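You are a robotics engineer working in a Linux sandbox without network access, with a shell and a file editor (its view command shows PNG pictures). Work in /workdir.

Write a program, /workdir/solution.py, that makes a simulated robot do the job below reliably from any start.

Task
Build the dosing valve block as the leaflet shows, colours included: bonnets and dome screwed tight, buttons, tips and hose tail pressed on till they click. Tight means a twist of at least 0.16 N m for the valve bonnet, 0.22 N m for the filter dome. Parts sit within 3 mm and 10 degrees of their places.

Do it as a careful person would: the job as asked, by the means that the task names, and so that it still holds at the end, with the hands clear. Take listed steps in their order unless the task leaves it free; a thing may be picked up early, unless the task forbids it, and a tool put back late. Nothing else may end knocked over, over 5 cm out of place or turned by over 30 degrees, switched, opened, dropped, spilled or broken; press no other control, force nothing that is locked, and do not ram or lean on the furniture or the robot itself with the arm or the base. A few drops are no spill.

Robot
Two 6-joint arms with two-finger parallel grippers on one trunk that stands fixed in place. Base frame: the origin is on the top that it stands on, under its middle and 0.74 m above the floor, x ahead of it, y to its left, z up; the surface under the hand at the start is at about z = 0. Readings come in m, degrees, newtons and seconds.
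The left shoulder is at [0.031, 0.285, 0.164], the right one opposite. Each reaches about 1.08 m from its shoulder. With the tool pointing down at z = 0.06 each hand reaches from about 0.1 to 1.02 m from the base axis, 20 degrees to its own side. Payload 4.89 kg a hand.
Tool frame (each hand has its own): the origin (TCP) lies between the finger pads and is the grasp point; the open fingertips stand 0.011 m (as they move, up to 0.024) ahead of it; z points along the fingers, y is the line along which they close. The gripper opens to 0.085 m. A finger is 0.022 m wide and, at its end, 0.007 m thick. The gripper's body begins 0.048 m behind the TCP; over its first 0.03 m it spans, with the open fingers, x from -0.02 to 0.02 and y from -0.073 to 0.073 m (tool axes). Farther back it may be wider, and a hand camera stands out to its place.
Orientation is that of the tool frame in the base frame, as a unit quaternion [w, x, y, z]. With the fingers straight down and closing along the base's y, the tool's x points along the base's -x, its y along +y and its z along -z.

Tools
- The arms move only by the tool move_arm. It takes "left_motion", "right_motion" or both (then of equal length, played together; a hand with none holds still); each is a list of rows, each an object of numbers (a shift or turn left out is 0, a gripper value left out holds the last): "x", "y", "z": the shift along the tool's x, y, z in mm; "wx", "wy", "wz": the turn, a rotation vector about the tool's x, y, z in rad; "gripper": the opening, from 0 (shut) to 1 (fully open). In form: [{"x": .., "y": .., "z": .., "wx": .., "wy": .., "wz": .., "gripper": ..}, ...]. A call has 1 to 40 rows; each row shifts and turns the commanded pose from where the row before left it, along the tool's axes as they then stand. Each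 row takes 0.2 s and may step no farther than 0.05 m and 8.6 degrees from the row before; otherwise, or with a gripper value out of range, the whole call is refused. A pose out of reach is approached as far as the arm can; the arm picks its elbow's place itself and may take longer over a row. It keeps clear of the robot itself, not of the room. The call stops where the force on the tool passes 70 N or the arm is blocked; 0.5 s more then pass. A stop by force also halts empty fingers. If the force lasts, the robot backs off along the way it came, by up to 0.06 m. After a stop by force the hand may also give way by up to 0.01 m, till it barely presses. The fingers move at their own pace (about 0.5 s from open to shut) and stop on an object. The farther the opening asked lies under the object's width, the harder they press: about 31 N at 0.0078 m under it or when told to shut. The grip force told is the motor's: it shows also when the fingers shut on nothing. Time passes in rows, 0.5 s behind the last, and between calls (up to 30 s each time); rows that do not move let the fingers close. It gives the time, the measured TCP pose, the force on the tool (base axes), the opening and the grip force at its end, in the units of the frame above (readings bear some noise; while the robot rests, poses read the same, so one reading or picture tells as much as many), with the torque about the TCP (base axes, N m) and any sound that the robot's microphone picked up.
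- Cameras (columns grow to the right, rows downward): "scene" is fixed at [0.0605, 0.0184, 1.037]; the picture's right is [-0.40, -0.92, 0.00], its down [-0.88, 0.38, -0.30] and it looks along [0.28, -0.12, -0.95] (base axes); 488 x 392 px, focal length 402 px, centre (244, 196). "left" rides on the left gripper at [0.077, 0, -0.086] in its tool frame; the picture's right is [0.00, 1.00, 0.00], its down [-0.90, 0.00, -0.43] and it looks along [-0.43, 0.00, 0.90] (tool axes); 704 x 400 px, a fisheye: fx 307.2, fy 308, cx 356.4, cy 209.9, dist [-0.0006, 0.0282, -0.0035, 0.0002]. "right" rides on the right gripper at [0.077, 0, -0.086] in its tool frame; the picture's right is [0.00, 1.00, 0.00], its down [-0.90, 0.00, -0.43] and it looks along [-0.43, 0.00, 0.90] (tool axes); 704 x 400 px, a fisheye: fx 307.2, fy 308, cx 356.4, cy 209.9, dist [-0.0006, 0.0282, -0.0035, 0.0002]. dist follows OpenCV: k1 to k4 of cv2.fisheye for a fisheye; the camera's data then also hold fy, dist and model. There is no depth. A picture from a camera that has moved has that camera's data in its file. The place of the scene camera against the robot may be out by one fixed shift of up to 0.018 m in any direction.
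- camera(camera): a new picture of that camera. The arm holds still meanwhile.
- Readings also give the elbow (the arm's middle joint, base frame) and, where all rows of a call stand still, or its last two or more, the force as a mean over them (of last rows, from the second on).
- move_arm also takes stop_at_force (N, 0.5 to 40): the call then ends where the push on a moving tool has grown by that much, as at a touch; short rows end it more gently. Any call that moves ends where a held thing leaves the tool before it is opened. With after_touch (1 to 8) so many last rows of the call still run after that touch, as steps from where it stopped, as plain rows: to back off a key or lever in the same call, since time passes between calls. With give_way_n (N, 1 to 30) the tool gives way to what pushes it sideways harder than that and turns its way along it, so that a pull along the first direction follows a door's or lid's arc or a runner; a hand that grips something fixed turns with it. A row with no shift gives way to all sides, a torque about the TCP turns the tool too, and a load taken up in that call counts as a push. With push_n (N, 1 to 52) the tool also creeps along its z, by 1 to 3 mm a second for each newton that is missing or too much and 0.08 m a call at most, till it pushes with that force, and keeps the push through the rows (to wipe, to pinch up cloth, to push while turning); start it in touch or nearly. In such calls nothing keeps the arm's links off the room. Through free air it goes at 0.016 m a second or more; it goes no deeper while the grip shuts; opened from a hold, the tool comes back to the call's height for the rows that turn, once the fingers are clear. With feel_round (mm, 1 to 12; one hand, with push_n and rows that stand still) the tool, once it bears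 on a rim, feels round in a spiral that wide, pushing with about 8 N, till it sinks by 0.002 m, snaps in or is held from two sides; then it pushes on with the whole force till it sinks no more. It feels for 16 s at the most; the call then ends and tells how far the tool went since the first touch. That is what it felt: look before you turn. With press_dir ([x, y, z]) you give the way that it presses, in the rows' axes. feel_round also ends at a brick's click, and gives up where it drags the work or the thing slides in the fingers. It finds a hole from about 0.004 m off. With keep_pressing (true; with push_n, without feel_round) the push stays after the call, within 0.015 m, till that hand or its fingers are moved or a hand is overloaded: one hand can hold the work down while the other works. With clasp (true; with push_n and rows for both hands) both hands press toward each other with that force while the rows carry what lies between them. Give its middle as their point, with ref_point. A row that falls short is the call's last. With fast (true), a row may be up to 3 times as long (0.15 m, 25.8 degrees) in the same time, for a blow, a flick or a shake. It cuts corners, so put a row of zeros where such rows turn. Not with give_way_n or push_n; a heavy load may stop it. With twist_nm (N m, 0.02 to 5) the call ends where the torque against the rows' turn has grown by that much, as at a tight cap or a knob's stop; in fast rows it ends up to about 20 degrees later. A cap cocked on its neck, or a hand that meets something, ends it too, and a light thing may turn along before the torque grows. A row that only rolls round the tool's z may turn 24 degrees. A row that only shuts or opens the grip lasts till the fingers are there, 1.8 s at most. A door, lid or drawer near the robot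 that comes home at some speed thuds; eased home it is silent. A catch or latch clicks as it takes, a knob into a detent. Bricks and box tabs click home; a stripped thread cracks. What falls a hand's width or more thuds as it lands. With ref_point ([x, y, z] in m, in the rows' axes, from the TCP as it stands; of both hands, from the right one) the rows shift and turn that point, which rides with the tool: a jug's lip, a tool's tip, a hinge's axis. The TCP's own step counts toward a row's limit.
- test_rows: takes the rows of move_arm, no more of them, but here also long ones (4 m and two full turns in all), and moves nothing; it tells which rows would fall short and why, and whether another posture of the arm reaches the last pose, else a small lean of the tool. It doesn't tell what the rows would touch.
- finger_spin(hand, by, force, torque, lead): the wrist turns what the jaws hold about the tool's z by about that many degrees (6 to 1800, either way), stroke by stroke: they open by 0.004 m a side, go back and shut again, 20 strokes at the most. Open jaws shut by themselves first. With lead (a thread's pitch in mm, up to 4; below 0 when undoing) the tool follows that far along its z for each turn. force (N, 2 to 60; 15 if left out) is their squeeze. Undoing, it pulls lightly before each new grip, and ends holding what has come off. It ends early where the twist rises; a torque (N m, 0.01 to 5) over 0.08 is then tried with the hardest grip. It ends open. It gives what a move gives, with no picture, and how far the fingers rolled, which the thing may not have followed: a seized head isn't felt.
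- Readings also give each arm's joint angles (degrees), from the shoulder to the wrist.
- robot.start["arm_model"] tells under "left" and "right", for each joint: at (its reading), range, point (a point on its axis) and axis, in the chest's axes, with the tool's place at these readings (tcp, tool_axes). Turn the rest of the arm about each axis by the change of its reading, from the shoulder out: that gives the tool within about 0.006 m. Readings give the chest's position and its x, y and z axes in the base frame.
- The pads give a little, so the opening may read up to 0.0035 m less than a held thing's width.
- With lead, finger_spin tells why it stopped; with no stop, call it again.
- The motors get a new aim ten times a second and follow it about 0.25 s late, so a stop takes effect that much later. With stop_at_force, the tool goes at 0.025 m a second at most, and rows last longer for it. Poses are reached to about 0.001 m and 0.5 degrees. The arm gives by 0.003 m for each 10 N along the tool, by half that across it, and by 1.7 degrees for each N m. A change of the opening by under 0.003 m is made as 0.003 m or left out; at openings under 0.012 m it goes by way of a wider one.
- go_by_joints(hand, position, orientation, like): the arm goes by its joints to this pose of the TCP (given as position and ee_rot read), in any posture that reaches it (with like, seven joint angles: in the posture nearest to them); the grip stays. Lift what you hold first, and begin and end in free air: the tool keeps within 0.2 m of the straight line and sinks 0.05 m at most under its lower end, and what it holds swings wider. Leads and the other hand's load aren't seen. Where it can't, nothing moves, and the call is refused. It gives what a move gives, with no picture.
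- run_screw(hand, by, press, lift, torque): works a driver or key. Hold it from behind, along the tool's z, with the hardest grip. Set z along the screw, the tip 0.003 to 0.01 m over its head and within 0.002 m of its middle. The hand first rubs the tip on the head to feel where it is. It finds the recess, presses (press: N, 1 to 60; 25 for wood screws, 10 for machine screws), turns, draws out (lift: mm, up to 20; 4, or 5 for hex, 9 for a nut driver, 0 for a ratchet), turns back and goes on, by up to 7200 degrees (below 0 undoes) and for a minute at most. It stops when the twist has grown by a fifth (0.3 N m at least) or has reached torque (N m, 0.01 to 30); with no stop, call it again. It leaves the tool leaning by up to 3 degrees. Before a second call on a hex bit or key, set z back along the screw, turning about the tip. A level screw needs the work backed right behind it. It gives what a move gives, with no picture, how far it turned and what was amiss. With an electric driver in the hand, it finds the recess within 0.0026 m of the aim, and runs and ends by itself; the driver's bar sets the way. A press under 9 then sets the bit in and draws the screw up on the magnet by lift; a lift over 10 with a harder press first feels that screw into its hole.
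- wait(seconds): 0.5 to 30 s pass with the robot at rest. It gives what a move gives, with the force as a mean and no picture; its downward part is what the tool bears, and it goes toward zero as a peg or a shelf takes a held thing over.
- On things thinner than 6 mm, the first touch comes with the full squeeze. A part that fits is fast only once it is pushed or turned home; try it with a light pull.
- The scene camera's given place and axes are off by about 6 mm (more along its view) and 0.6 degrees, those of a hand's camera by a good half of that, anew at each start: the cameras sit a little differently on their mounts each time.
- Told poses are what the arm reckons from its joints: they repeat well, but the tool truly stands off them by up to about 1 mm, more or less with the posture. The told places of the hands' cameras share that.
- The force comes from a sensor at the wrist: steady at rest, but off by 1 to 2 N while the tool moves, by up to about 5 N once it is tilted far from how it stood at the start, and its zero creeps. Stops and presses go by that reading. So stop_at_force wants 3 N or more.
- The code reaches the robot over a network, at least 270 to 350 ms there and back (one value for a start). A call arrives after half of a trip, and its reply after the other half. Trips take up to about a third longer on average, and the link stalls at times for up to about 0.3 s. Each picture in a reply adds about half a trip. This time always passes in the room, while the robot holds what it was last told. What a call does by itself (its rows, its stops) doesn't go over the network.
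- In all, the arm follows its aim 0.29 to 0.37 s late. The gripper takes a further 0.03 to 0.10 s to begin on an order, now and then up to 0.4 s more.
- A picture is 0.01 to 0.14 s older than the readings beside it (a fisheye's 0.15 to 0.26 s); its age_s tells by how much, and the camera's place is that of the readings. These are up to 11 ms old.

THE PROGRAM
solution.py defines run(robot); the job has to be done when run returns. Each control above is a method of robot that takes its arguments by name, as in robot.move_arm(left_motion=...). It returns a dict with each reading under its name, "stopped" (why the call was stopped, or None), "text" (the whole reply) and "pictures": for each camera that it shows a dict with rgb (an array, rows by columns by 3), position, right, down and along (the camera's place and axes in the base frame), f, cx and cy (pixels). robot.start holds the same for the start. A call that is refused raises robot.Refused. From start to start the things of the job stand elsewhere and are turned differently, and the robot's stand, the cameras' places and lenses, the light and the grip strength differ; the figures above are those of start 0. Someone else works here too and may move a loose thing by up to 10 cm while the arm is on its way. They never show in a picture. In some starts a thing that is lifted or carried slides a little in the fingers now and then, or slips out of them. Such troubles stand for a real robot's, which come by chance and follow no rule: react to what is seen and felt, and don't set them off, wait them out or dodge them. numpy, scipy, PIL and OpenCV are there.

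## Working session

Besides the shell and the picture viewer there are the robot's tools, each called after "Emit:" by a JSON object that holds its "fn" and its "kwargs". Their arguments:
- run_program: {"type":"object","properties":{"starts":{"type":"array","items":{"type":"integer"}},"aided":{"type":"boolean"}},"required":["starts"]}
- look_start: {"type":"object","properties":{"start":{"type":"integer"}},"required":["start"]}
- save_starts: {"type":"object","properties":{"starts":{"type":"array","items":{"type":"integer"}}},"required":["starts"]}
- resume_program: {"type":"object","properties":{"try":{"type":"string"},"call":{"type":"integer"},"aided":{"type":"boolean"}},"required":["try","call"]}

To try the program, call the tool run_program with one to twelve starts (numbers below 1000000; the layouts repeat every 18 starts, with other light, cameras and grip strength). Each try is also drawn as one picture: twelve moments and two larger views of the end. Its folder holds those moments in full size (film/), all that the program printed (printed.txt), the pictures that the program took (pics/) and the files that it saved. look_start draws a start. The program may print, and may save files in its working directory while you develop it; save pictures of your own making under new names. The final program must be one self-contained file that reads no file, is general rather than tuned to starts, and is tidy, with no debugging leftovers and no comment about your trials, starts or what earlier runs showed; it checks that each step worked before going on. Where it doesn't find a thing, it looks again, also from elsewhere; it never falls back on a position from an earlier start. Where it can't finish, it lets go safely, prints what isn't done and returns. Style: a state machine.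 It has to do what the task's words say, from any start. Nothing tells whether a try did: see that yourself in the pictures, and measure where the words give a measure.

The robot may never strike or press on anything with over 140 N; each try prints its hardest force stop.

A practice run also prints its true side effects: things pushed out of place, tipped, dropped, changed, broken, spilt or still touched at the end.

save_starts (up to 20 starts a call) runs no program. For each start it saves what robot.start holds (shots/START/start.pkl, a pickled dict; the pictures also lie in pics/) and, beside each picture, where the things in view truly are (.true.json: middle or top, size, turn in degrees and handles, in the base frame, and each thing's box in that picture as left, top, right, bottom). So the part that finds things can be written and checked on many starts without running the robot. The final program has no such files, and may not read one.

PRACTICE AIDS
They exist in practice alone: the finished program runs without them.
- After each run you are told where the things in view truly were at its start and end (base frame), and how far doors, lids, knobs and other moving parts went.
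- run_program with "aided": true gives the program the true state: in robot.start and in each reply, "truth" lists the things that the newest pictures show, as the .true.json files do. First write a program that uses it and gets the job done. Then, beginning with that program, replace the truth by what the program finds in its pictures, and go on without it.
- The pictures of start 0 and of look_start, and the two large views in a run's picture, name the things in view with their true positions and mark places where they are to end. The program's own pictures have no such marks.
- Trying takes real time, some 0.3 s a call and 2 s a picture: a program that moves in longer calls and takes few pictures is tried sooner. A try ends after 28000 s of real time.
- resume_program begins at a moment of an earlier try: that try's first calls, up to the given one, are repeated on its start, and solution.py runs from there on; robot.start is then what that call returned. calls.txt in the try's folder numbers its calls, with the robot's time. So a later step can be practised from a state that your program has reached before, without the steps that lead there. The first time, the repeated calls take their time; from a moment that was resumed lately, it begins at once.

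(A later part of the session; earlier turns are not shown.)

View /workdir/v/a.png

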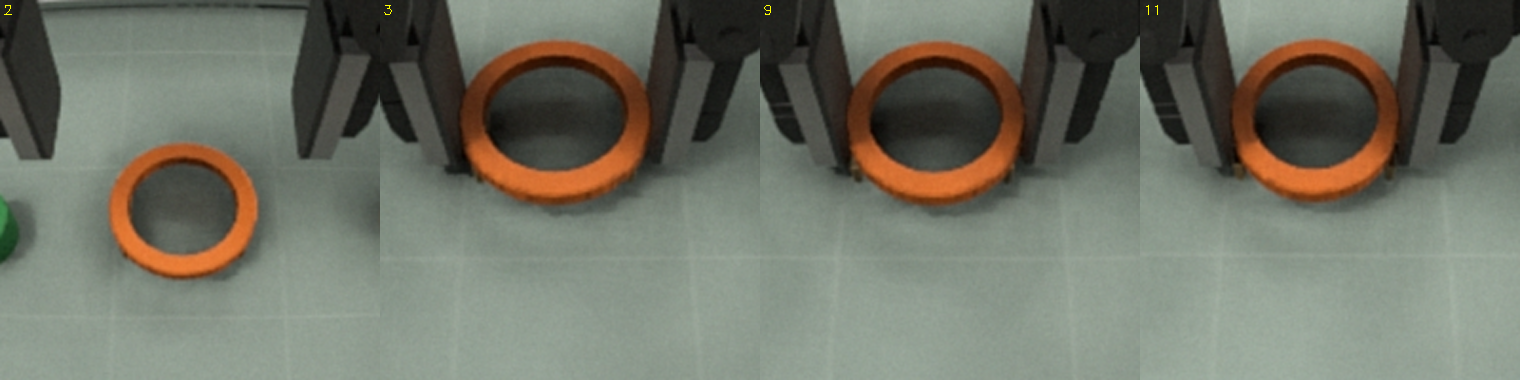

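```bash
cd /workdir && wc -l src/*.py && cat cfg.py && cat devsol.py && ls runs | tail -20
```

```text
  132 src/a_geometry.py
  216 src/b_robot.py
  146 src/c_camera.py
  140 src/d_shapes.py
   51 src/e_parts.py
  266 src/f_block.py
  212 src/g_finding.py
   74 src/h_steps.py
  289 src/i_planning.py
  471 src/j_job.py
 1997 total
RESUME=('015_start50',51,0); STOP=0
def gt(R):
    r=R.camera(camera='right'); return [(np.round(1000*np.array(t['centre'])).tolist(),t.get('tilt'),t['size']) for t in r['truth'] if 'gasket' in t['name']]
def BEFORE(job,R):
    arm=job.arm; g=[t for t in job.loose if t.shape is GASKET][0]; b=job.bench.block
    def at(c,gap,h=0): return Pose(c+UP*(fingertip(gap)-4.5),h)
    job.travel(at(g.centre,42).shifted(45*UP),55); log(gt(R)); g=job.finder([arm.look()]).follow(g); log(g.centre)
    for gap in (42.5,41.5,40.5,39.5,37.5):
        arm.feel(at(g.centre,42)); arm.grip(gap); log('GAP',gap,gt(R)); arm.rise(15); log('UP',gt(R)); arm.feel(at(g.centre,42)); arm.grip(55)
    arm.feel(at(g.centre,42)); arm.grip(40.5); arm.rise(80)
    c=b.point(0,LEFT,2.5)
    arm.move(at(c,42).shifted(45*UP)); log('OVER',gt(R))
    arm.feel(at(c,42).shifted(22*UP)); arm.feel(at(c,42).shifted(3*UP),step=2); log('DOWN',gt(R)); arm.grip(55); log('OPEN',gt(R)); arm.rise(40); log(gt(R))
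import sys,glob,traceback,io; sys.path.insert(0,'/workdir')
from dev import *
exec(compile(''.join(open(f).read() for f in sorted(glob.glob('/workdir/src/*.py'))),'SRC','exec'))
STOP=99; RESUME=None; AFTER=None; BEFORE=None
exec(open('/workdir/snap.py').read())
exec(open('/workdir/cfg.py').read())
def T(t): return 'None' if not t else '%s %s %s l%.1f h%.0f s%.2f'%(t.shape.paint,t.shape.name,np.round(t.centre,1),t.lean,heading_of(t.axis),t.score)
def P(p): return '%s h%.0f t%.1f'%(np.round(p.p,1),p.heading,p.tilt)
def spy(cls,name,fmt):
    f=getattr(cls,name)
    def g(s,*a,**k):
        t0=time.process_time(); r=f(s,*a,**k); log('   ',name,fmt(s,a,r),'cpu%.1f'%(time.process_time()-t0)); return r
    setattr(cls,name,g)
spy(Finder,'examine',lambda s,a,r:T(r)+(' snug %.2f n%d'%(s.snugness(r),len(s.views)) if r else ''))
spy(Finder,'follow',lambda s,a,r:T(r)+' d%s snug %.2f'%(np.round(r.centre-a[0].centre,1),s.snugness(r)))
spy(Finder,'in_hand',lambda s,a,r:'%s d%s turn%s s%.2f snug %.2f'%(r.shape.name,np.round((r.centre-a[0].centre)@a[1],1),np.round(np.degrees(np.cross(a[0].axis,r.axis))@a[1],1),r.score,s.snugness(r)))
def ip(s,a,r):
    if not r: return str(a[0])+' None'
    return '%s %s lean %.1f s%.2f snug %.2f'%(a[0],np.round(r.centre-a[0].thing(s.bench.block,a[0].home).centre,1),r.lean,r.score,s.snugness(r))
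spy(Finder,'in_place',ip)
spy(Finder,'block_now',lambda s,a,r:'%s %.2f snug %.2f'%(np.round(r.origin,2),r.heading,s.snugness(Landmarks(GASKET,r.origin,r.R[:,0]))))
spy(Finder,'survey',lambda s,a,r:''.join('\n      '+T(t) for t in r))
def run(robot):
    R=Rec(robot); trail=[]
    if RESUME:
        job,n,calls=restore(*RESUME[:2],R,*RESUME[2:]); state=getattr(job,n); R.calls=calls; log('resumed',RESUME,n)
    else: job=Job(R); state=job.survey
    try:
        if BEFORE: state=BEFORE(job,R) or state
        while state and len(job.done)<STOP:
            n=state.__name__; st=str(job.step) if job.to_do else 'end'; R.tag=f'{len(job.done)} {n}'; log('==',n,st,dict(job.tries) or '')
            pickle.dump(dict(calls=R.calls,state=n,progress=len(job.done),bench=job.bench and (job.bench.block.origin,job.bench.block.heading,job.bench.leaflet.origin,job.bench.leaflet.heading),cams={a.name:a.camera.__dict__ for a in job.arms},
                loose=[(SHAPES.index(t.shape),t.centre,t.axis,t.score) for t in job.loose],part=job.part and (SHAPES.index(job.part.shape),job.part.centre,job.part.axis,job.part.score),
                held=job.grasp and (SHAPES.index(job.grasp.held.shape),job.grasp.held.centre,job.grasp.held.axis,1.),pic=R.n,job=freeze(job)),open('states.pk','ab'))
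            sb=job.tries['setback']; t0=time.process_time(); state=state()
            if n=='plan': g=job.grasp; log('    ',*((g.arm.name,P(g.pose),'open %.0f'%g.opening,'>',P(g.goal),'STAGED' if g.staged else '') if g else ('NO PLAN',)),'cpu%.1f'%(time.process_time()-t0))
            if job.tries['setback']>sb or n in('search','shove'): trail.append(f'{len(job.done)}:{n}')
        if AFTER: AFTER(job,R)
    except Exception:
        log(traceback.format_exc()); print(traceback.format_exc()[-500:])
    print('done',len(job.done),'t%.0f cpu%.0f'%(R.last['time_s'],time.process_time()),' '.join(trail[:14]))
012_start5
012_start6
012_start7
012_start8
013_start4
014_start19
014_start35
015_start36
015_start38
015_start40
015_start41
015_start42
015_start43
015_start44
015_start45
015_start46
015_start47
015_start49
015_start50
016_start50
```

```bash
cd /workdir && sed -n 1,420p src/j_job.py
```

```text
# ---------------------------------------------------------------- the job

# Poses (x, y on the arm's own side, z, tilt) from which an arm sees its half of the table.
SWEEP = [(450, 330, 210, -12), (380, 330, 200, 10), (290, 330, 190, 28),
         (290, 110, 190, 28), (380, 110, 200, 10), (450, 110, 210, -12)]
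SWEEP_SHIFTS = [(0, 0, 0), (-20, 70, 10), (0, -70, 20)]
# Poses (x, y, z from the block's origin, heading, tilt) from which a camera is calibrated.
CALIBRATION = [(35, 0, 87, 0, -20), (-10, 0, 77, 0, 0), (-65, 0, 67, 0, 25),
               (-35, 35, 67, -80, 45), (-35, -35, 67, 80, 45)]
PATIENCE = 14           # setbacks in one step


class Job:
    """The state machine. Each state is a method that returns the next one; None ends the job.

    survey > choose > (inspect) > plan > approach > pick > carry > aim > insert > (screw, press) > check > choose ...
    A part that can't be fitted as it lies goes from aim to set_down and is taken anew;
    one that isn't where it was goes to search, and one that can't be taken to shove.
    """

    def __init__(self, robot):
        self.robot = robot
        self.arms = [Arm(robot, "right"), Arm(robot, "left")]
        self.arm = self.arms[0]     # the one at work; the other is parked
        self.bench = None
        self.done = set()           # of the steps
        self.tries = Counter()      # in this step, by kind
        self.loose = []             # the parts on the bench, but for the one that is worked on
        self.mirages = []           # matches that a closer look didn't bear out
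        self.part = self.grasp = self.last_seen = None
        self.fast = False           # whether the part has clicked home or is screwed tight

    def run(self):
        state = self.survey
        while state:
            try:
                state = state()
            except self.robot.Refused as refusal:
                print("Refused:", refusal)
                self.arm.adopt()
                state = self.report if state == self.finish else self.finish

    # ------------------------------------------------------------ what the states share

    @property
    def to_do(self):
        return [step for step in STEPS if step not in self.done]

    @property
    def step(self):
        return self.to_do[0]

    @property
    def fitted(self):
        return [step.thing(self.bench.block, step.home) for step in STEPS if step in self.done]

    @property
    def holding(self):
        return self.grasp is not None and self.grasp.hold.bears_out(self.arm.gap)

    @property
    def held(self):
        return self.grasp.held.carried_by(self.arm)

    def foot(self, thing):
        """The height of a thing's foot over the block's top."""
        return thing.at(0)[2] - self.bench.block.origin[2]

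    def missing(self):
        """How many of each shape are still needed and not known to lie anywhere."""
        return Counter(step.shape for step in self.to_do) - Counter(thing.shape for thing in self.loose)

    def planner(self, *more):
        things = self.loose + self.fitted + [thing for thing in more if thing]
        return Planner(self.bench, self.arms, things, shake=6.0 * self.tries["setback"])

    def finder(self, views, *more):
        screens = [thing for thing in (*self.loose, *self.fitted, *more) if thing.score > LIKELY]
        return Finder(self.bench, views, screens)

    def setback(self, state):
        self.tries["setback"] += 1
        return state if self.tries["setback"] < PATIENCE else self.finish

    def way_to(self, goal, gap, held=None):
        """The stops of a free way to a pose that the arm can follow; None if there is none."""
        for _ in range(4):
            stops = self.planner(self.part).route(self.arm, goal, gap, held)
            if not stops or self.arm.reaches(*stops):
                return stops
        return None

    def travel(self, goal, gap=FULL_GAP):
        """Takes the empty hand to a pose by a free way; tells whether it got there."""
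        stops = self.way_to(goal, max(gap, self.arm.gap))
        return bool(stops) and self.arm.move(*stops, gap=gap)

    def park(self):
        arm = self.arm
        if not arm.parked and not (self.bench and self.travel(arm.rest, arm.gap)):
            arm.move(arm.pose.at_height(max(250, arm.pose.p[2])), arm.rest)

    def use(self, arm):
        if arm is not self.arm:
            self.park()
            self.arm = arm

    def use_arm_near(self, point):
        if self.arm.side * (point[1] + 30) < -150:
            self.use(next(arm for arm in self.arms if arm is not self.arm))

    def look_at(self, thing, directions):
        """Pictures of a thing from about the given directions."""
        views = []
        for direction in directions:
            poses = islice(self.planner(self.part).viewpoints(self.arm, thing, direction), 8)
            if any(self.travel(pose) for pose in poses):
                views.append(self.arm.look())
        return views

    def sweep(self):
        """Pictures of the whole table, from other places each time."""
        shift, views = SWEEP_SHIFTS[self.tries["sweep"] % len(SWEEP_SHIFTS)], []
        self.tries["sweep"] += 1
        for arm in sorted(self.arms, key=lambda arm: arm is not self.arm):
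            self.use(arm)
            for x, y, z, tilt in SWEEP:
                pose = Pose((np.array([x, y, z], float) + shift) * [1, arm.side, 1], 0, tilt)
                if self.travel(pose, 0) if self.bench else arm.move(pose, gap=0):
                    views.append(arm.look())
        return views

    def calibrate(self, arm, block):
        """Calibrates an arm's camera; gives the block as that arm sees it, or None."""
        self.use(arm)
        poses, views = [Pose(block.point(x, y, z), heading, tilt) for x, y, z, heading, tilt in CALIBRATION], []
        arm.move(arm.pose.at_height(max(210, arm.pose.p[2])), poses[0].at_height(210), gap=FULL_GAP)
        for pose in poses:
            arm.move(pose)
            views.append(arm.look())
        block = calibrate(arm.camera, views, block)
        if block:
            balance_white(arm.camera, views, block)
        arm.adopt()
        arm.move(poses[1], poses[1].at_height(210))
        return block

    def let_go(self):
        self.arm.grip(self.grasp.width + 8)
        self.arm.rise(HOVER + 5)
        self.grasp = None

    # ------------------------------------------------------------ states: finding

    def survey(self):
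        """Calibrates both cameras on the block, and maps the bench and the parts."""
        if self.tries["sweep"] == len(SWEEP_SHIFTS):
            return self.finish
        self.arms[1].move(self.arms[1].rest)
        views = self.sweep()
        rough = find_block(views)
        blocks = {arm: rough and self.calibrate(arm, rough) for arm in reversed(self.arms)}
        block, other = (blocks[arm] for arm in self.arms)
        if not (block and other and np.linalg.norm(block.origin - other.origin) < 3.5):
            return self.survey
        for arm in self.arms:
            arm.camera.offset = block.origin - blocks[arm].origin
            arm.adopt()
        for view in views:
            view.update()
        self.bench = Bench(block, find_leaflet([view for view in views if view.eye[0] > 300], block))
        self.bench.find_props(views)
        self.loose = Finder(self.bench, views).survey(self.missing(), [])
        self.tries.clear()
        return self.choose

    def choose(self):
        """Takes up the part for the next step."""
        if not self.to_do:
            return self.finish
        candidates = [thing for thing in self.loose if thing.shape is self.step.shape]
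        if not candidates:
            return self.search
        self.part = max(candidates, key=lambda thing: min(thing.score, SURE) - thing.lean / 500)
        self.loose.remove(self.part)
        return self.plan if self.part.score > SURE and self.part.lean < 1 else self.inspect

    def inspect(self):
        """Looks at the part from close by and from several sides."""
        part = self.part
        self.use_arm_near(part.centre)
        front = self.bench.block.heading + 180
        if 25 < part.lean < 155:
            ends = [sign * level(heading_of(part.axis)) for sign in (1, -1)]
            directions = [UP + 0.3 * level(front), *(UP + 1.1 * end for end in ends)]
        else:
            directions = [UP + 0.8 * level(front + turn) for turn in (-50, 50)]
        finder = self.finder(self.look_at(part, directions))
        self.part = seen = finder.examine(part.shape, part.centre, 30)
        if seen and seen.score > LIKELY and finder.snugness(seen) > 0.25 and not any(map(seen.overlaps, self.fitted)):
            self.loose = [thing for thing in self.loose if not (thing.overlaps(seen) and thing.score < seen.score)]
            return self.plan
        self.part, self.last_seen = None, part.centre
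        self.mirages.append(replace(part, score=0))
        return self.setback(self.choose)

    def search(self):
        """Looks for the missing parts: around where one was last, and then all over."""
        self.part = None
        if self.last_seen is not None:
            area = Thing(AREA, np.append(self.last_seen[:2], self.bench.ground(self.last_seen) + 10), UP)
            self.last_seen = None
            self.use_arm_near(area.centre)
            views = self.look_at(area, [UP + 0.5 * level(heading) for heading in (100, 180, -100)])
            mirages = [thing for thing in self.mirages if thing.shape.paint in GREYS and self.tries["search"]]
            self.tries["search"] += 1
            found = self.finder(views).survey(self.missing(), self.loose + self.fitted + mirages)
            self.loose += [thing for thing in found if thing.score > LIKELY]
            return self.choose
        if self.tries["sweep"] == len(SWEEP_SHIFTS):
            return self.finish
        views, self.loose = self.sweep(), []
        self.loose = self.finder(views).survey(self.missing(), self.fitted)
        return self.choose

    # ------------------------------------------------------------ states: taking

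    def plan(self):
        self.grasp = self.planner().plan(self.part, self.step)
        return self.approach if self.grasp else self.setback(self.shove)

    def shove(self):
        """Pushes a part that the jaws can't get round into the open."""
        for arm, start, end in islice(self.planner().shoves(self.part), 3):
            self.use(arm)
            if self.travel(start.shifted(HOVER * UP), 0) and arm.reaches(start, end):
                if arm.feel(start):
                    arm.feel(end, step=3)
                self.part = replace(self.part, centre=self.part.centre + (arm.p - start.p) * [0.75, 0.75, 0])
                arm.rise(HOVER)
                break
        return self.inspect

    def approach(self):
        """Brings the open jaws over the part, and makes sure that it is still there."""
        grasp, self.grasp = self.grasp, None
        self.use(grasp.arm)
        if not self.travel(grasp.pose.shifted(HOVER * UP), grasp.opening):
            return self.setback(self.plan)
        self.arm.reaches(grasp.pose, grasp.pose.at_height(180), grasp.goal.at_height(180), grasp.goal)
        if self.arm.bars(grasp.pose) or self.arm.bars(grasp.goal):
            return self.plan
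        finder = self.finder([self.arm.look()])
        seen = finder.follow(self.part)
        if seen.score + finder.snugness(seen) < 0.55:
            return self.setback(self.inspect)
        shift, turn = seen.centre - self.part.centre, angle_between(seen.axis, self.part.axis)
        self.part = seen
        if np.linalg.norm(shift) > 3 or turn > 6:
            return self.setback(self.plan)
        self.grasp = replace(grasp, pose=grasp.pose.shifted(shift * [1, 1, 0]))
        return self.pick

    def pick(self):
        """Takes the part; a cap that sits on its thread is undone first."""
        arm, grasp = self.arm, self.grasp
        arm.feel(grasp.pose.shifted(30 * UP), grasp.pose)
        if np.linalg.norm(arm.p - grasp.pose.p) > 1.2:
            arm.feel(grasp.pose, step=1.5)
        if arm.p[2] < grasp.pose.p[2] + 2.5:
            arm.grip(grasp.hold.squeeze)
        if not self.holding:
            self.arm.grip(grasp.opening)
            self.arm.rise(HOVER)
            self.grasp = None
            return self.setback(self.inspect)
        held = self.part.held_at(arm)
        held.centre[1] = -grasp.hold.beside
        held.axis = unit(held.axis * ([0, 1, 0] if grasp.by_the_ends else [1, 0, 1]))
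        if self.step.torque and self.part.overlaps(self.step.thing(self.bench.block, self.step.home)):
            arm.spin(-1800, 2 * self.step.torque)
            arm.grip(0)
        grasp.held, self.part = held, None
        arm.rise(HOVER)
        return self.carry

    def carry(self):
        """Takes the part to over its place, or to over the spot where it is to be set down."""
        grasp, step = self.grasp, self.step
        if not self.holding:
            return self.lost
        goal = grasp.goal.shifted((CLEAR if grasp.staged else CLEAR + step.rim - step.caught) * UP)
        stops = self.way_to(goal, grasp.width, grasp.held)
        arrived = bool(stops) and self.arm.move(*stops, step=30)
        if not self.holding:
            return self.lost
        return self.aim if arrived else self.setback(self.put_aside)

    def lost(self):
        """The part has left the jaws."""
        self.last_seen, self.grasp = self.held.centre, None
        self.arm.rise(20)
        return self.setback(self.search)

    def put_aside(self):
        """Finds a spot on the mat for a held part that can't be fitted as it is held."""
        grasp, planner = replace(self.grasp, pose=self.arm.pose), self.planner()
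        for upright in (True, False):
            if not upright or grasp.rights and grasp.held.shape.name not in TOPPLING:
                for goal, _ in planner.ways_down(grasp, upright):
                    self.grasp = replace(grasp, goal=goal, staged=True)
                    return self.carry
        return self.finish

    def set_down(self):
        arm, grasp = self.arm, self.grasp
        spot = grasp.held.carried_by(grasp.goal)
        tilt = grasp.slant if spot.lean < 45 else grasp.goal.tilt
        axis = Pose(spot.centre, grasp.goal.heading, tilt).R @ grasp.held.axis
        self.part = resting(spot.shape, np.append(spot.centre[:2], self.bench.ground(spot.centre)), axis)
        pose = grasp.pose_for(self.part.centre, grasp.goal.heading, tilt)
        if arm.feel(pose.shifted(5 * UP)):
            arm.feel(pose.shifted(-6 * UP), force=3.5, step=1.5)
        self.let_go()
        return self.inspect

    # ------------------------------------------------------------ states: fitting

    def aim(self):
        """Sees how the part sits in the jaws, and where the block is from here."""
        arm, grasp = self.arm, self.grasp
        view = arm.look()
        seen = Finder(self.bench, [view]).in_hand(self.held, arm.R)
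        if seen.score > DOUBTFUL:
            grasp.held = seen.held_at(arm)
        if grasp.staged:
            return self.set_down
        self.bench.block = self.finder([view], replace(self.held, score=1)).block_now()
        return self.insert if grasp.rights else self.setback(self.put_aside)

    def insert(self):
        """Lowers the part into its place until it bears there."""
        arm, grasp, step = self.arm, self.grasp, self.step

        def at(foot):
            return grasp.pose_for(step.thing(self.bench.block, foot).centre, grasp.goal.heading, grasp.slant)

        def stuck():
            return self.holding and self.foot(self.held) > step.caught + 1

        arm.clicks = 0
        self.tries["insert"] += 1
        if arm.feel(at(step.rim + 12), at(step.rim + 4)):
            arm.feel(at(step.home - 2), step=2.5)
        if stuck():
            arm.feel(at(step.home - 2), force=8, step=1.5)
        if stuck() and step.shape.name not in YIELDING:
            arm.feel_round()
        if stuck():
            arm.move(at(step.rim + CLEAR), step=10)
            return self.setback(self.aim if self.tries["insert"] % 2 else self.put_aside)
        if self.holding and step.push and not arm.clicks:
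            way = self.foot(self.held) - step.home + step.push / 2
            arm.feel(arm.pose.shifted(-way * UP), force=step.push, step=1.2)
        if self.holding and step.torque:
            return self.screw
        self.let_go()
        self.fast = arm.clicks > 0
        if step.shape is GASKET:
            return self.tamp
        return self.press if step.clicks and not self.fast else self.check

    def tamp(self):
        """Levels the gasket with the top of its boss, and pushes it down with a fingertip on either side."""
        arm, step, block = self.arm, self.step, self.bench.block

        def at(height, gap):
            return Pose(block.point(step.x, step.y, height + fingertip(gap)), heading)

        self.part, over, beside = step.thing(block, step.rim), 23, 33.5
        for heading in ((0, -90), (-45, 45), (-90, 0))[self.tries["press"] % 3]:
            if self.travel(at(step.rim + 20, over), over):
                arm.feel(at(step.rim - 1, over), force=6, step=3)
                arm.move(at(step.rim + 9, beside), gap=beside, step=4)
                down = arm.feel(at(GASKET.height + 1, beside), force=10, step=2.5)
                arm.rise(35)
                if down:
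                    break
        self.tries["press"] += 1
        return self.check

    def screw(self):
        """Takes the cap anew, with the hand right over its thread, and turns it until it is tight."""
        arm, step, hold = self.arm, self.step, self.grasp.hold
        height = self.foot(self.held) + hold.height - hold.depth + fingertip(hold.width)
        arm.grip(hold.width + 10)
        arm.feel(Pose(self.bench.block.point(step.x, step.y, height), arm.pose.heading))
        arm.grip(0)
        arm.push(8)
        for _ in range(4):
            arm.spin(1500, step.torque)
            self.fast = "torque asked for" in arm.stopped
            if self.fast:
                break
        self.let_go()
        return self.check

    def press(self):
        """Presses the part home from above with shut fingers."""
        arm, step = self.arm, self.step
        top = Pose(self.bench.block.point(step.x, step.y, step.home + step.shape.height + fingertip(0)))
        self.part, arm.clicks = step.thing(self.bench.block, step.caught), 0
        self.tries["press"] += 1
        if self.travel(top.shifted(25 * UP), 0):
            arm.feel(top.shifted(-3 * UP), step=2.5)
            arm.push(28 if step.clicks else 12)
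            if step.clicks and not arm.clicks and not self.fast:
                arm.push(min(36, 16 + 6 * self.tries["press"]), wiggle=2)
```

```bash
cd /workdir && sed -n 420,480p src/j_job.py; cat src/a_geometry.py src/b_robot.py
```

```text
                arm.push(min(36, 16 + 6 * self.tries["press"]), wiggle=2)
            arm.rise(30)
        self.fast = self.fast or arm.clicks > 0
        return self.check

    def check(self):
        """Looks whether the part sits where it should; if not, it is pressed or fitted anew."""
        step, block = self.step, self.bench.block
        self.part = place = step.thing(block, step.home)
        views = self.look_at(place, [UP + 1.1 * level(block.heading + 180 + 40 * (-1) ** k * (k > 0))
                                     for k in range(1 + 2 * bool(self.tries["check"]))])
        self.tries["check"] += 1
        self.part = self.finder(views, *block.marks).in_place(step)
        seated = self.part and self.foot(self.part) < step.home + 2 and self.part.lean < 6
        if seated and (self.fast or not step.torque and (not step.clicks or self.tries["press"] > 1)):
            self.done.add(step)
            self.part, self.fast = None, False
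            self.tries.clear()
            return self.choose
        if not seated and len(views) < 2:
            return self.setback(self.check)
        if step.shape is GASKET and self.tries["press"] < 3:
            return self.setback(self.tamp)
        if not self.part:
            self.strike_off_lost(views)
            self.last_seen = place.centre
            return self.setback(self.search)
        return self.setback(self.press if step.push and self.tries["press"] < 3 else self.plan)

    def strike_off_lost(self, views):
        """Takes back the steps whose parts have come out together with the missing one."""
        for step in [step for step in STEPS[::-1] if step in self.done and step.place == self.step.place]:
            self.done.remove(step)
            if self.finder(views, *self.bench.block.marks).in_place(step):
                self.done.add(step)
                break

    def finish(self):
        """Lets go of what is held and parks the arms."""
        if self.holding:
            self.arm.feel(self.arm.pose.at_height(self.bench.table))
            self.let_go()
        self.park()
        return self.report

    def report(self):
        if self.to_do:
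            print("Not done:", ", ".join(map(str, self.to_do)))


def run(robot):
    Job(robot).run()
"""Builds the dosing valve block of the leaflet with a two-armed robot.

Lengths are in millimetres and angles in degrees unless a name says otherwise.
The hand cameras are calibrated on the block and on the fingers, every part is
found by matching its turned outline to the pictures, and a state machine
(class Job) picks, checks, fits and fastens the parts in the leaflet's order.
"""
import heapq
import re
from collections import Counter
from dataclasses import dataclass, replace
from functools import lru_cache
from itertools import islice, product

import cv2
import numpy as np
from scipy import ndimage

UP = np.array([0.0, 0.0, 1.0])


# ---------------------------------------------------------------- geometry

def unit(v):
    v = np.asarray(v, float)
    return v / (np.linalg.norm(v, axis=-1, keepdims=True) + 1e-12)


def rotation(vector_deg):
    return cv2.Rodrigues(np.radians(np.asarray(vector_deg, float)))[0]


def rotation_vector(matrix):
    return np.degrees(cv2.Rodrigues(matrix)[0].ravel())


def about_z(angle):
    c, s = np.cos(np.radians(angle)), np.sin(np.radians(angle))
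    return np.array([[c, -s, 0], [s, c, 0], [0, 0, 1]])


def about_y(angle):
    c, s = np.cos(np.radians(angle)), np.sin(np.radians(angle))
    return np.array([[c, 0, s], [0, 1, 0], [-s, 0, c]])


def level(heading):
    """The horizontal unit vector with this heading."""
    return about_z(heading)[:, 0]


def heading_of(v):
    return float(np.degrees(np.arctan2(v[1], v[0])))


def wrap(angle):
    return (angle + 180) % 360 - 180


def angle_between(a, b):
    return float(np.degrees(np.arccos(np.clip(unit(a) @ unit(b), -1, 1))))


def from_quaternion(q):
    w, x, y, z = unit(q)
    skew = np.array([[0, -z, y], [z, 0, -x], [-y, x, 0]])
    return np.eye(3) + 2 * w * skew + 2 * skew @ skew


@dataclass(frozen=True)
class Pose:
    """A tool pose whose closing axis is level.

    At heading 0 and tilt 0 the fingers point down and the camera looks ahead;
    a positive tilt raises the camera and leans the hand toward its heading.
    """
    p: np.ndarray
    heading: float = 0.0
    tilt: float = 0.0

    @property
    def R(self):
        return about_z(self.heading) @ np.diag([-1.0, 1.0, -1.0]) @ about_y(self.tilt)

    def shifted(self, shift):
        return replace(self, p=self.p + shift)

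    def at_height(self, z):
        return replace(self, p=np.array([self.p[0], self.p[1], z]))

    def turn_to(self, other):
        return float(np.hypot(other.heading - self.heading, other.tilt - self.tilt))

    def toward(self, other, share):
        return Pose(self.p + share * (other.p - self.p),
                    self.heading + share * (other.heading - self.heading),
                    self.tilt + share * (other.tilt - self.tilt))


@dataclass
class Box:
    centre: np.ndarray
    R: np.ndarray
    half: np.ndarray

    def distance(self, points):
        over = np.abs((points - self.centre) @ self.R) - self.half
        return np.linalg.norm(np.maximum(over, 0), axis=-1) + np.minimum(over.max(axis=-1), 0)


@dataclass
class Post:
    """An upright cylinder that reaches down to the table."""
    top: np.ndarray
    radius: float

    def distance(self, points):
        d = points - self.top
        return corner_distance(np.hypot(d[..., 0], d[..., 1]) - self.radius, d[..., 2])


def corner_distance(a, b):
    """The distance from a corner, given those from its two faces; negative inside."""
    return np.hypot(np.maximum(a, 0), np.maximum(b, 0)) + np.minimum(np.maximum(a, b), 0)


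def ray_hits_box(origin, rays, low, high):
    """Which of the segments origin .. origin + ray cross an axis-parallel box."""
    rays = np.where(np.abs(rays) < 1e-9, 1e-9, rays)
    a, b = (np.asarray(low) - origin) / rays, (np.asarray(high) - origin) / rays
    enter, leave = np.minimum(a, b).max(axis=-1), np.maximum(a, b).min(axis=-1)
    return (enter < np.minimum(leave, 1)) & (leave > 0)


# ---------------------------------------------------------------- the robot

FULL_GAP = 85.0
SHOULDER = np.array([60.0, -420.0, 164.0])      # the right one; the left is its mirror image
UPPER_ARM, FOREARM, SIDESTEP, WRIST, HAND = 425.0, 392.0, 133.5, 100.0, 242.0
ROW_STEP, ROW_TURN = 45.0, 7.8
THREAD_LEAD = 1.5
GIVE = 0.07             # how far the hand slips outward for each newton that it pushes down with


def fingertip(gap):
    """How far the fingertips stand ahead of the TCP at this opening."""
    return float(np.sqrt(57.0 ** 2 - (gap / 2 - 5.8) ** 2) - 32.9)


def arm_balls(side, pose):
    """Balls (x, y, z, radius) that cover an arm from wrist to shoulder; None if it can't get to this tool pose."""
    mirror = np.array([1.0, -side, 1.0])
    x, _, z = pose.R.T * mirror
    cuff = pose.p * mirror - HAND * z
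    offset = cuff - SHOULDER
    span = np.hypot(offset[0], offset[1])
    if span < SIDESTEP + 35:
        return None
    pan = heading_of(offset) - np.degrees(np.arcsin(SIDESTEP / span))
    out, across = level(pan), level(pan + 90)
    link = unit(np.cross(z, across))
    knuckle = cuff - WRIST * link
    ahead, rise = (knuckle - SHOULDER) @ out, knuckle[2] - SHOULDER[2]
    bend = np.arccos(np.clip((ahead ** 2 + rise ** 2 - UPPER_ARM ** 2 - FOREARM ** 2)
                             / (2 * UPPER_ARM * FOREARM), -1, 1))
    lift = np.arctan2(rise, ahead) + np.arctan2(FOREARM * np.sin(bend), UPPER_ARM + FOREARM * np.cos(bend))
    flex = 90 + np.degrees(bend - lift + np.arctan2(link[2], link @ out))
    roll = pan + side * pose.heading
    roll += wrap(np.degrees(np.arctan2(-x @ np.cross(z, link), -x @ link)) - roll)
    if not (18 < np.degrees(bend) < 158.5 and -55 < flex < 262 and abs(roll) < 168
            and abs(z @ across) < 0.94 and -56 < pan < 75):
        return None
    elbow = SHOULDER + UPPER_ARM * (np.cos(lift) * out + np.sin(lift) * UP)
    joint = knuckle - 127 * across
    limbs = [(cuff + 15 * link, knuckle - 15 * link, 50, 4), (knuckle, joint - 15 * across, 50, 4),
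             (joint, elbow, 50, 8), (elbow + 138 * across, SHOULDER + 138 * across, 62, 10),
             (SHOULDER + 92 * across, SHOULDER, 62, 3)]
    return np.vstack([np.column_stack([np.linspace(a, b, n) * mirror, np.full(n, r)])
                      for a, b, r, n in limbs])


def lattice(xs, ys, zs, radius):
    grid = np.stack(np.meshgrid(xs, ys, zs, [radius]), axis=-1)
    return grid.reshape(-1, 4).astype(float)


HAND_BODY = np.vstack([
    lattice([-12, 0, 12], [-18, 0, 18], [-57], 9),
    lattice([-10, 10], [-56, -36, -12, 12, 36, 56], [-68, -86], 13),
    lattice([0], [0], [-112, -135], 42),
    lattice([0], [0], [-160, -185, -210, -242], 45),
    lattice([-46], [-18, 0, 18], [-102, -120], 14),
    lattice([52, 70], [0], [-102], 14),
    lattice([77, 90], [-7, 7], [-92, -106], 12)])


@lru_cache(maxsize=200)
def finger_balls(gap):
    """Balls that cover both fingers, in the tool frame."""
    g, t = gap / 2, fingertip(gap)
    one = np.vstack([
        lattice([-11, 11], [g, g + 7], [t], 0),
        lattice([-9, -4.5, 0, 4.5, 9], [g + 2, g + 5.5], [t - 2], 2),
        lattice([-8, -3, 3, 8], [g + 3, g + 11], t - np.array([7, 12, 18, 24, 30]), 3.2),
        lattice([-8, 0, 8], [g + 8, g + 21], [t - 38, t - 47], 7),
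        lattice([-8, 8], [0.6 * g + 36], [t - 62], 10)])
    return np.vstack([one, one * [1, -1, 1, 1]])


def carried(balls, pose):
    """Tool-frame balls in the base frame."""
    return np.column_stack([balls[:, :3] @ pose.R.T + pose.p, balls[:, 3]])


def gap_between(balls, others):
    return float((np.linalg.norm(balls[:, None, :3] - others[:, :3], axis=-1) - balls[:, 3:] - others[:, 3]).min())


def eased(start, end, step=ROW_STEP):
    """Poses from start to end, close enough for one row each and slowing toward the end."""
    rows = max(np.linalg.norm(end.p - start.p) / step, start.turn_to(end) / ROW_TURN)
    if rows < 1e-4:
        return []
    n = int(np.ceil(rows))
    return [start.toward(end, k / n) for k in [*range(1, n), n - 0.4, n - 0.1, n]]


def opening(gap):
    return {"gripper": float(np.clip(gap / FULL_GAP, 0, 1))}


class Arm:
    """Moves one arm, and keeps track of the pose that its motors aim at."""

    def __init__(self, robot, name):
        self.robot, self.name = robot, name
        self.side = 1 if name == "left" else -1
        self.rest = Pose(np.array([480.0, 500 * self.side, 360]), 25 * self.side)
        self.clicks = 0
        self.barred = []        # poses that the robot says it can't reach
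        self.read(robot.start)
        self.camera = Camera(robot.start["pictures"][name], self.told_p, self.R)
        self.adopt()

    def read(self, reply):
        def value(key):
            return np.array(reply[f"{self.name}_{key}"], float)
        self.told_p, self.R = 1000 * value("position"), from_quaternion(value("ee_rot"))
        self.gap, self.pan = 1000 * float(value("finger_gap")), float(value("joint angles")[0])
        self.stopped, self.text = reply.get("stopped") or "", reply.get("text", "")
        self.clicks += any(sound in self.text.partition("heard")[2] for sound in ("snap", "click"))

    @property
    def p(self):
        return self.told_p + self.camera.offset

    @property
    def parked(self):
        return bool(np.linalg.norm(self.pose.p - self.rest.p) < 20)

    def adopt(self):
        """Takes the measured pose as the aim, after the robot has steered by itself."""
        self.aim_p, self.aim_R = self.p, self.R
        heading = wrap(heading_of(self.R[:, 1]) - 90 + self.side * self.pan) - self.side * self.pan
        lean = -self.R[:, 2]
        self.pose = Pose(self.p, heading, float(np.degrees(np.arctan2(lean @ level(heading), lean[2]))))

    def rows_to(self, poses):
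        rows, p, R = [], self.aim_p, self.aim_R
        for pose in poses:
            values = [*R.T @ (pose.p - p), *np.radians(rotation_vector(R.T @ pose.R))]
            rows.append(dict(zip(("x", "y", "z", "wx", "wy", "wz"), map(float, values))))
            p, R = pose.p, pose.R
        return rows

    def reaches(self, *stops):
        """Asks the robot whether it can go through the given poses, and bars those that it can't."""
        poses = [a.toward(b, share) for a, b in zip((self.pose, *stops), stops)
                 for share in np.linspace(0, 1, 2 + int(a.turn_to(b) / 45))[1:]][:40]
        try:
            text = self.robot.test_rows(**{f"{self.name}_motion": self.rows_to(poses)})["text"]
        except self.robot.Refused:
            return True
        short = re.findall(r"\d+", text.partition("fall short:")[2].partition("(")[0])
        self.barred += [poses[int(row) - 1] for row in short]
        return not short

    def bars(self, pose):
        return any(np.linalg.norm(bar.p - pose.p) + 2 * bar.turn_to(pose) < 18 for bar in self.barred)

    def play(self, rows, **options):
        self.read(self.robot.move_arm(**{f"{self.name}_motion": rows}, **options))

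    def move(self, *stops, gap=None, step=ROW_STEP, **options):
        """Goes through the given poses; tells whether it got to the last one."""
        poses = [pose for a, b in zip((self.pose, *stops), stops) for pose in eased(a, b, step)]
        poses = poses or [self.pose]
        if angle_between(self.aim_R[:, 1], self.pose.R[:, 1]) > 0.7:
            poses.insert(0, self.pose)
        for first in range(0, len(poses), 40):
            rows = self.rows_to(poses[first:first + 40])
            if gap is not None:
                rows[0].update(opening(gap))
            self.pose = poses[first:first + 40][-1]
            self.aim_p, self.aim_R = self.pose.p, self.pose.R
            self.play(rows, **options)
            miss, twist = self.p - self.aim_p, rotation_vector(self.aim_R.T @ self.R)
            if self.stopped or np.linalg.norm(miss) > 8 or np.linalg.norm(twist) > 4:
                self.adopt()
                return False
        self.aim_p = self.aim_p + miss * (0.9 if np.linalg.norm(miss) > 1.2 else 0.5)
        self.aim_R = self.aim_R @ rotation(twist * (0.9 if np.linalg.norm(twist) > 0.7 else 0.4))
        return True

    def feel(self, *stops, force=4.5, step=4.5):
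        """Goes through the given poses until the push has grown by this force; tells whether it never did."""
        return self.move(*stops, step=step, stop_at_force=force)

    def rise(self, by):
        return self.move(self.pose.shifted(by * UP), step=15)

    def bear_down(self, force, rows, **options):
        if abs(self.pose.tilt) > 5:
            options["press_dir"] = [float(c) for c in self.R.T @ -UP]
        self.play(rows, push_n=force, **options)
        self.adopt()

    def push(self, force, wiggle=0.0):
        """Pushes straight down in spite of the arm's give, and circles meanwhile if a radius is given."""
        give = GIVE * force * level(-self.side * self.pan)
        radii = [0, 0, 0, 0.5, *[1] * 12, 0.5, 0, 0] if wiggle else [0] * 8
        path = [wiggle * radius * level(45 * k) - give * min(1, (k + 1) / 3) for k, radius in enumerate(radii)]
        self.bear_down(force, [dict(zip("xyz", map(float, self.R.T @ step))) for step in np.diff([0 * UP, *path], axis=0)])

    def feel_round(self):
        self.bear_down(9, [{}] * 8, feel_round=3)

    def spin(self, by, torque):
        lead = THREAD_LEAD if by > 0 else -THREAD_LEAD
        self.read(self.robot.finger_spin(hand=self.name, by=by, force=25, torque=torque, lead=lead))
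        self.adopt()

    def grip(self, gap):
        self.play([opening(gap), {}])

    def look(self):
        picture = self.robot.camera(camera=self.name)["pictures"][self.name]
        return View(self.camera, picture, self.told_p, self.gap)
```

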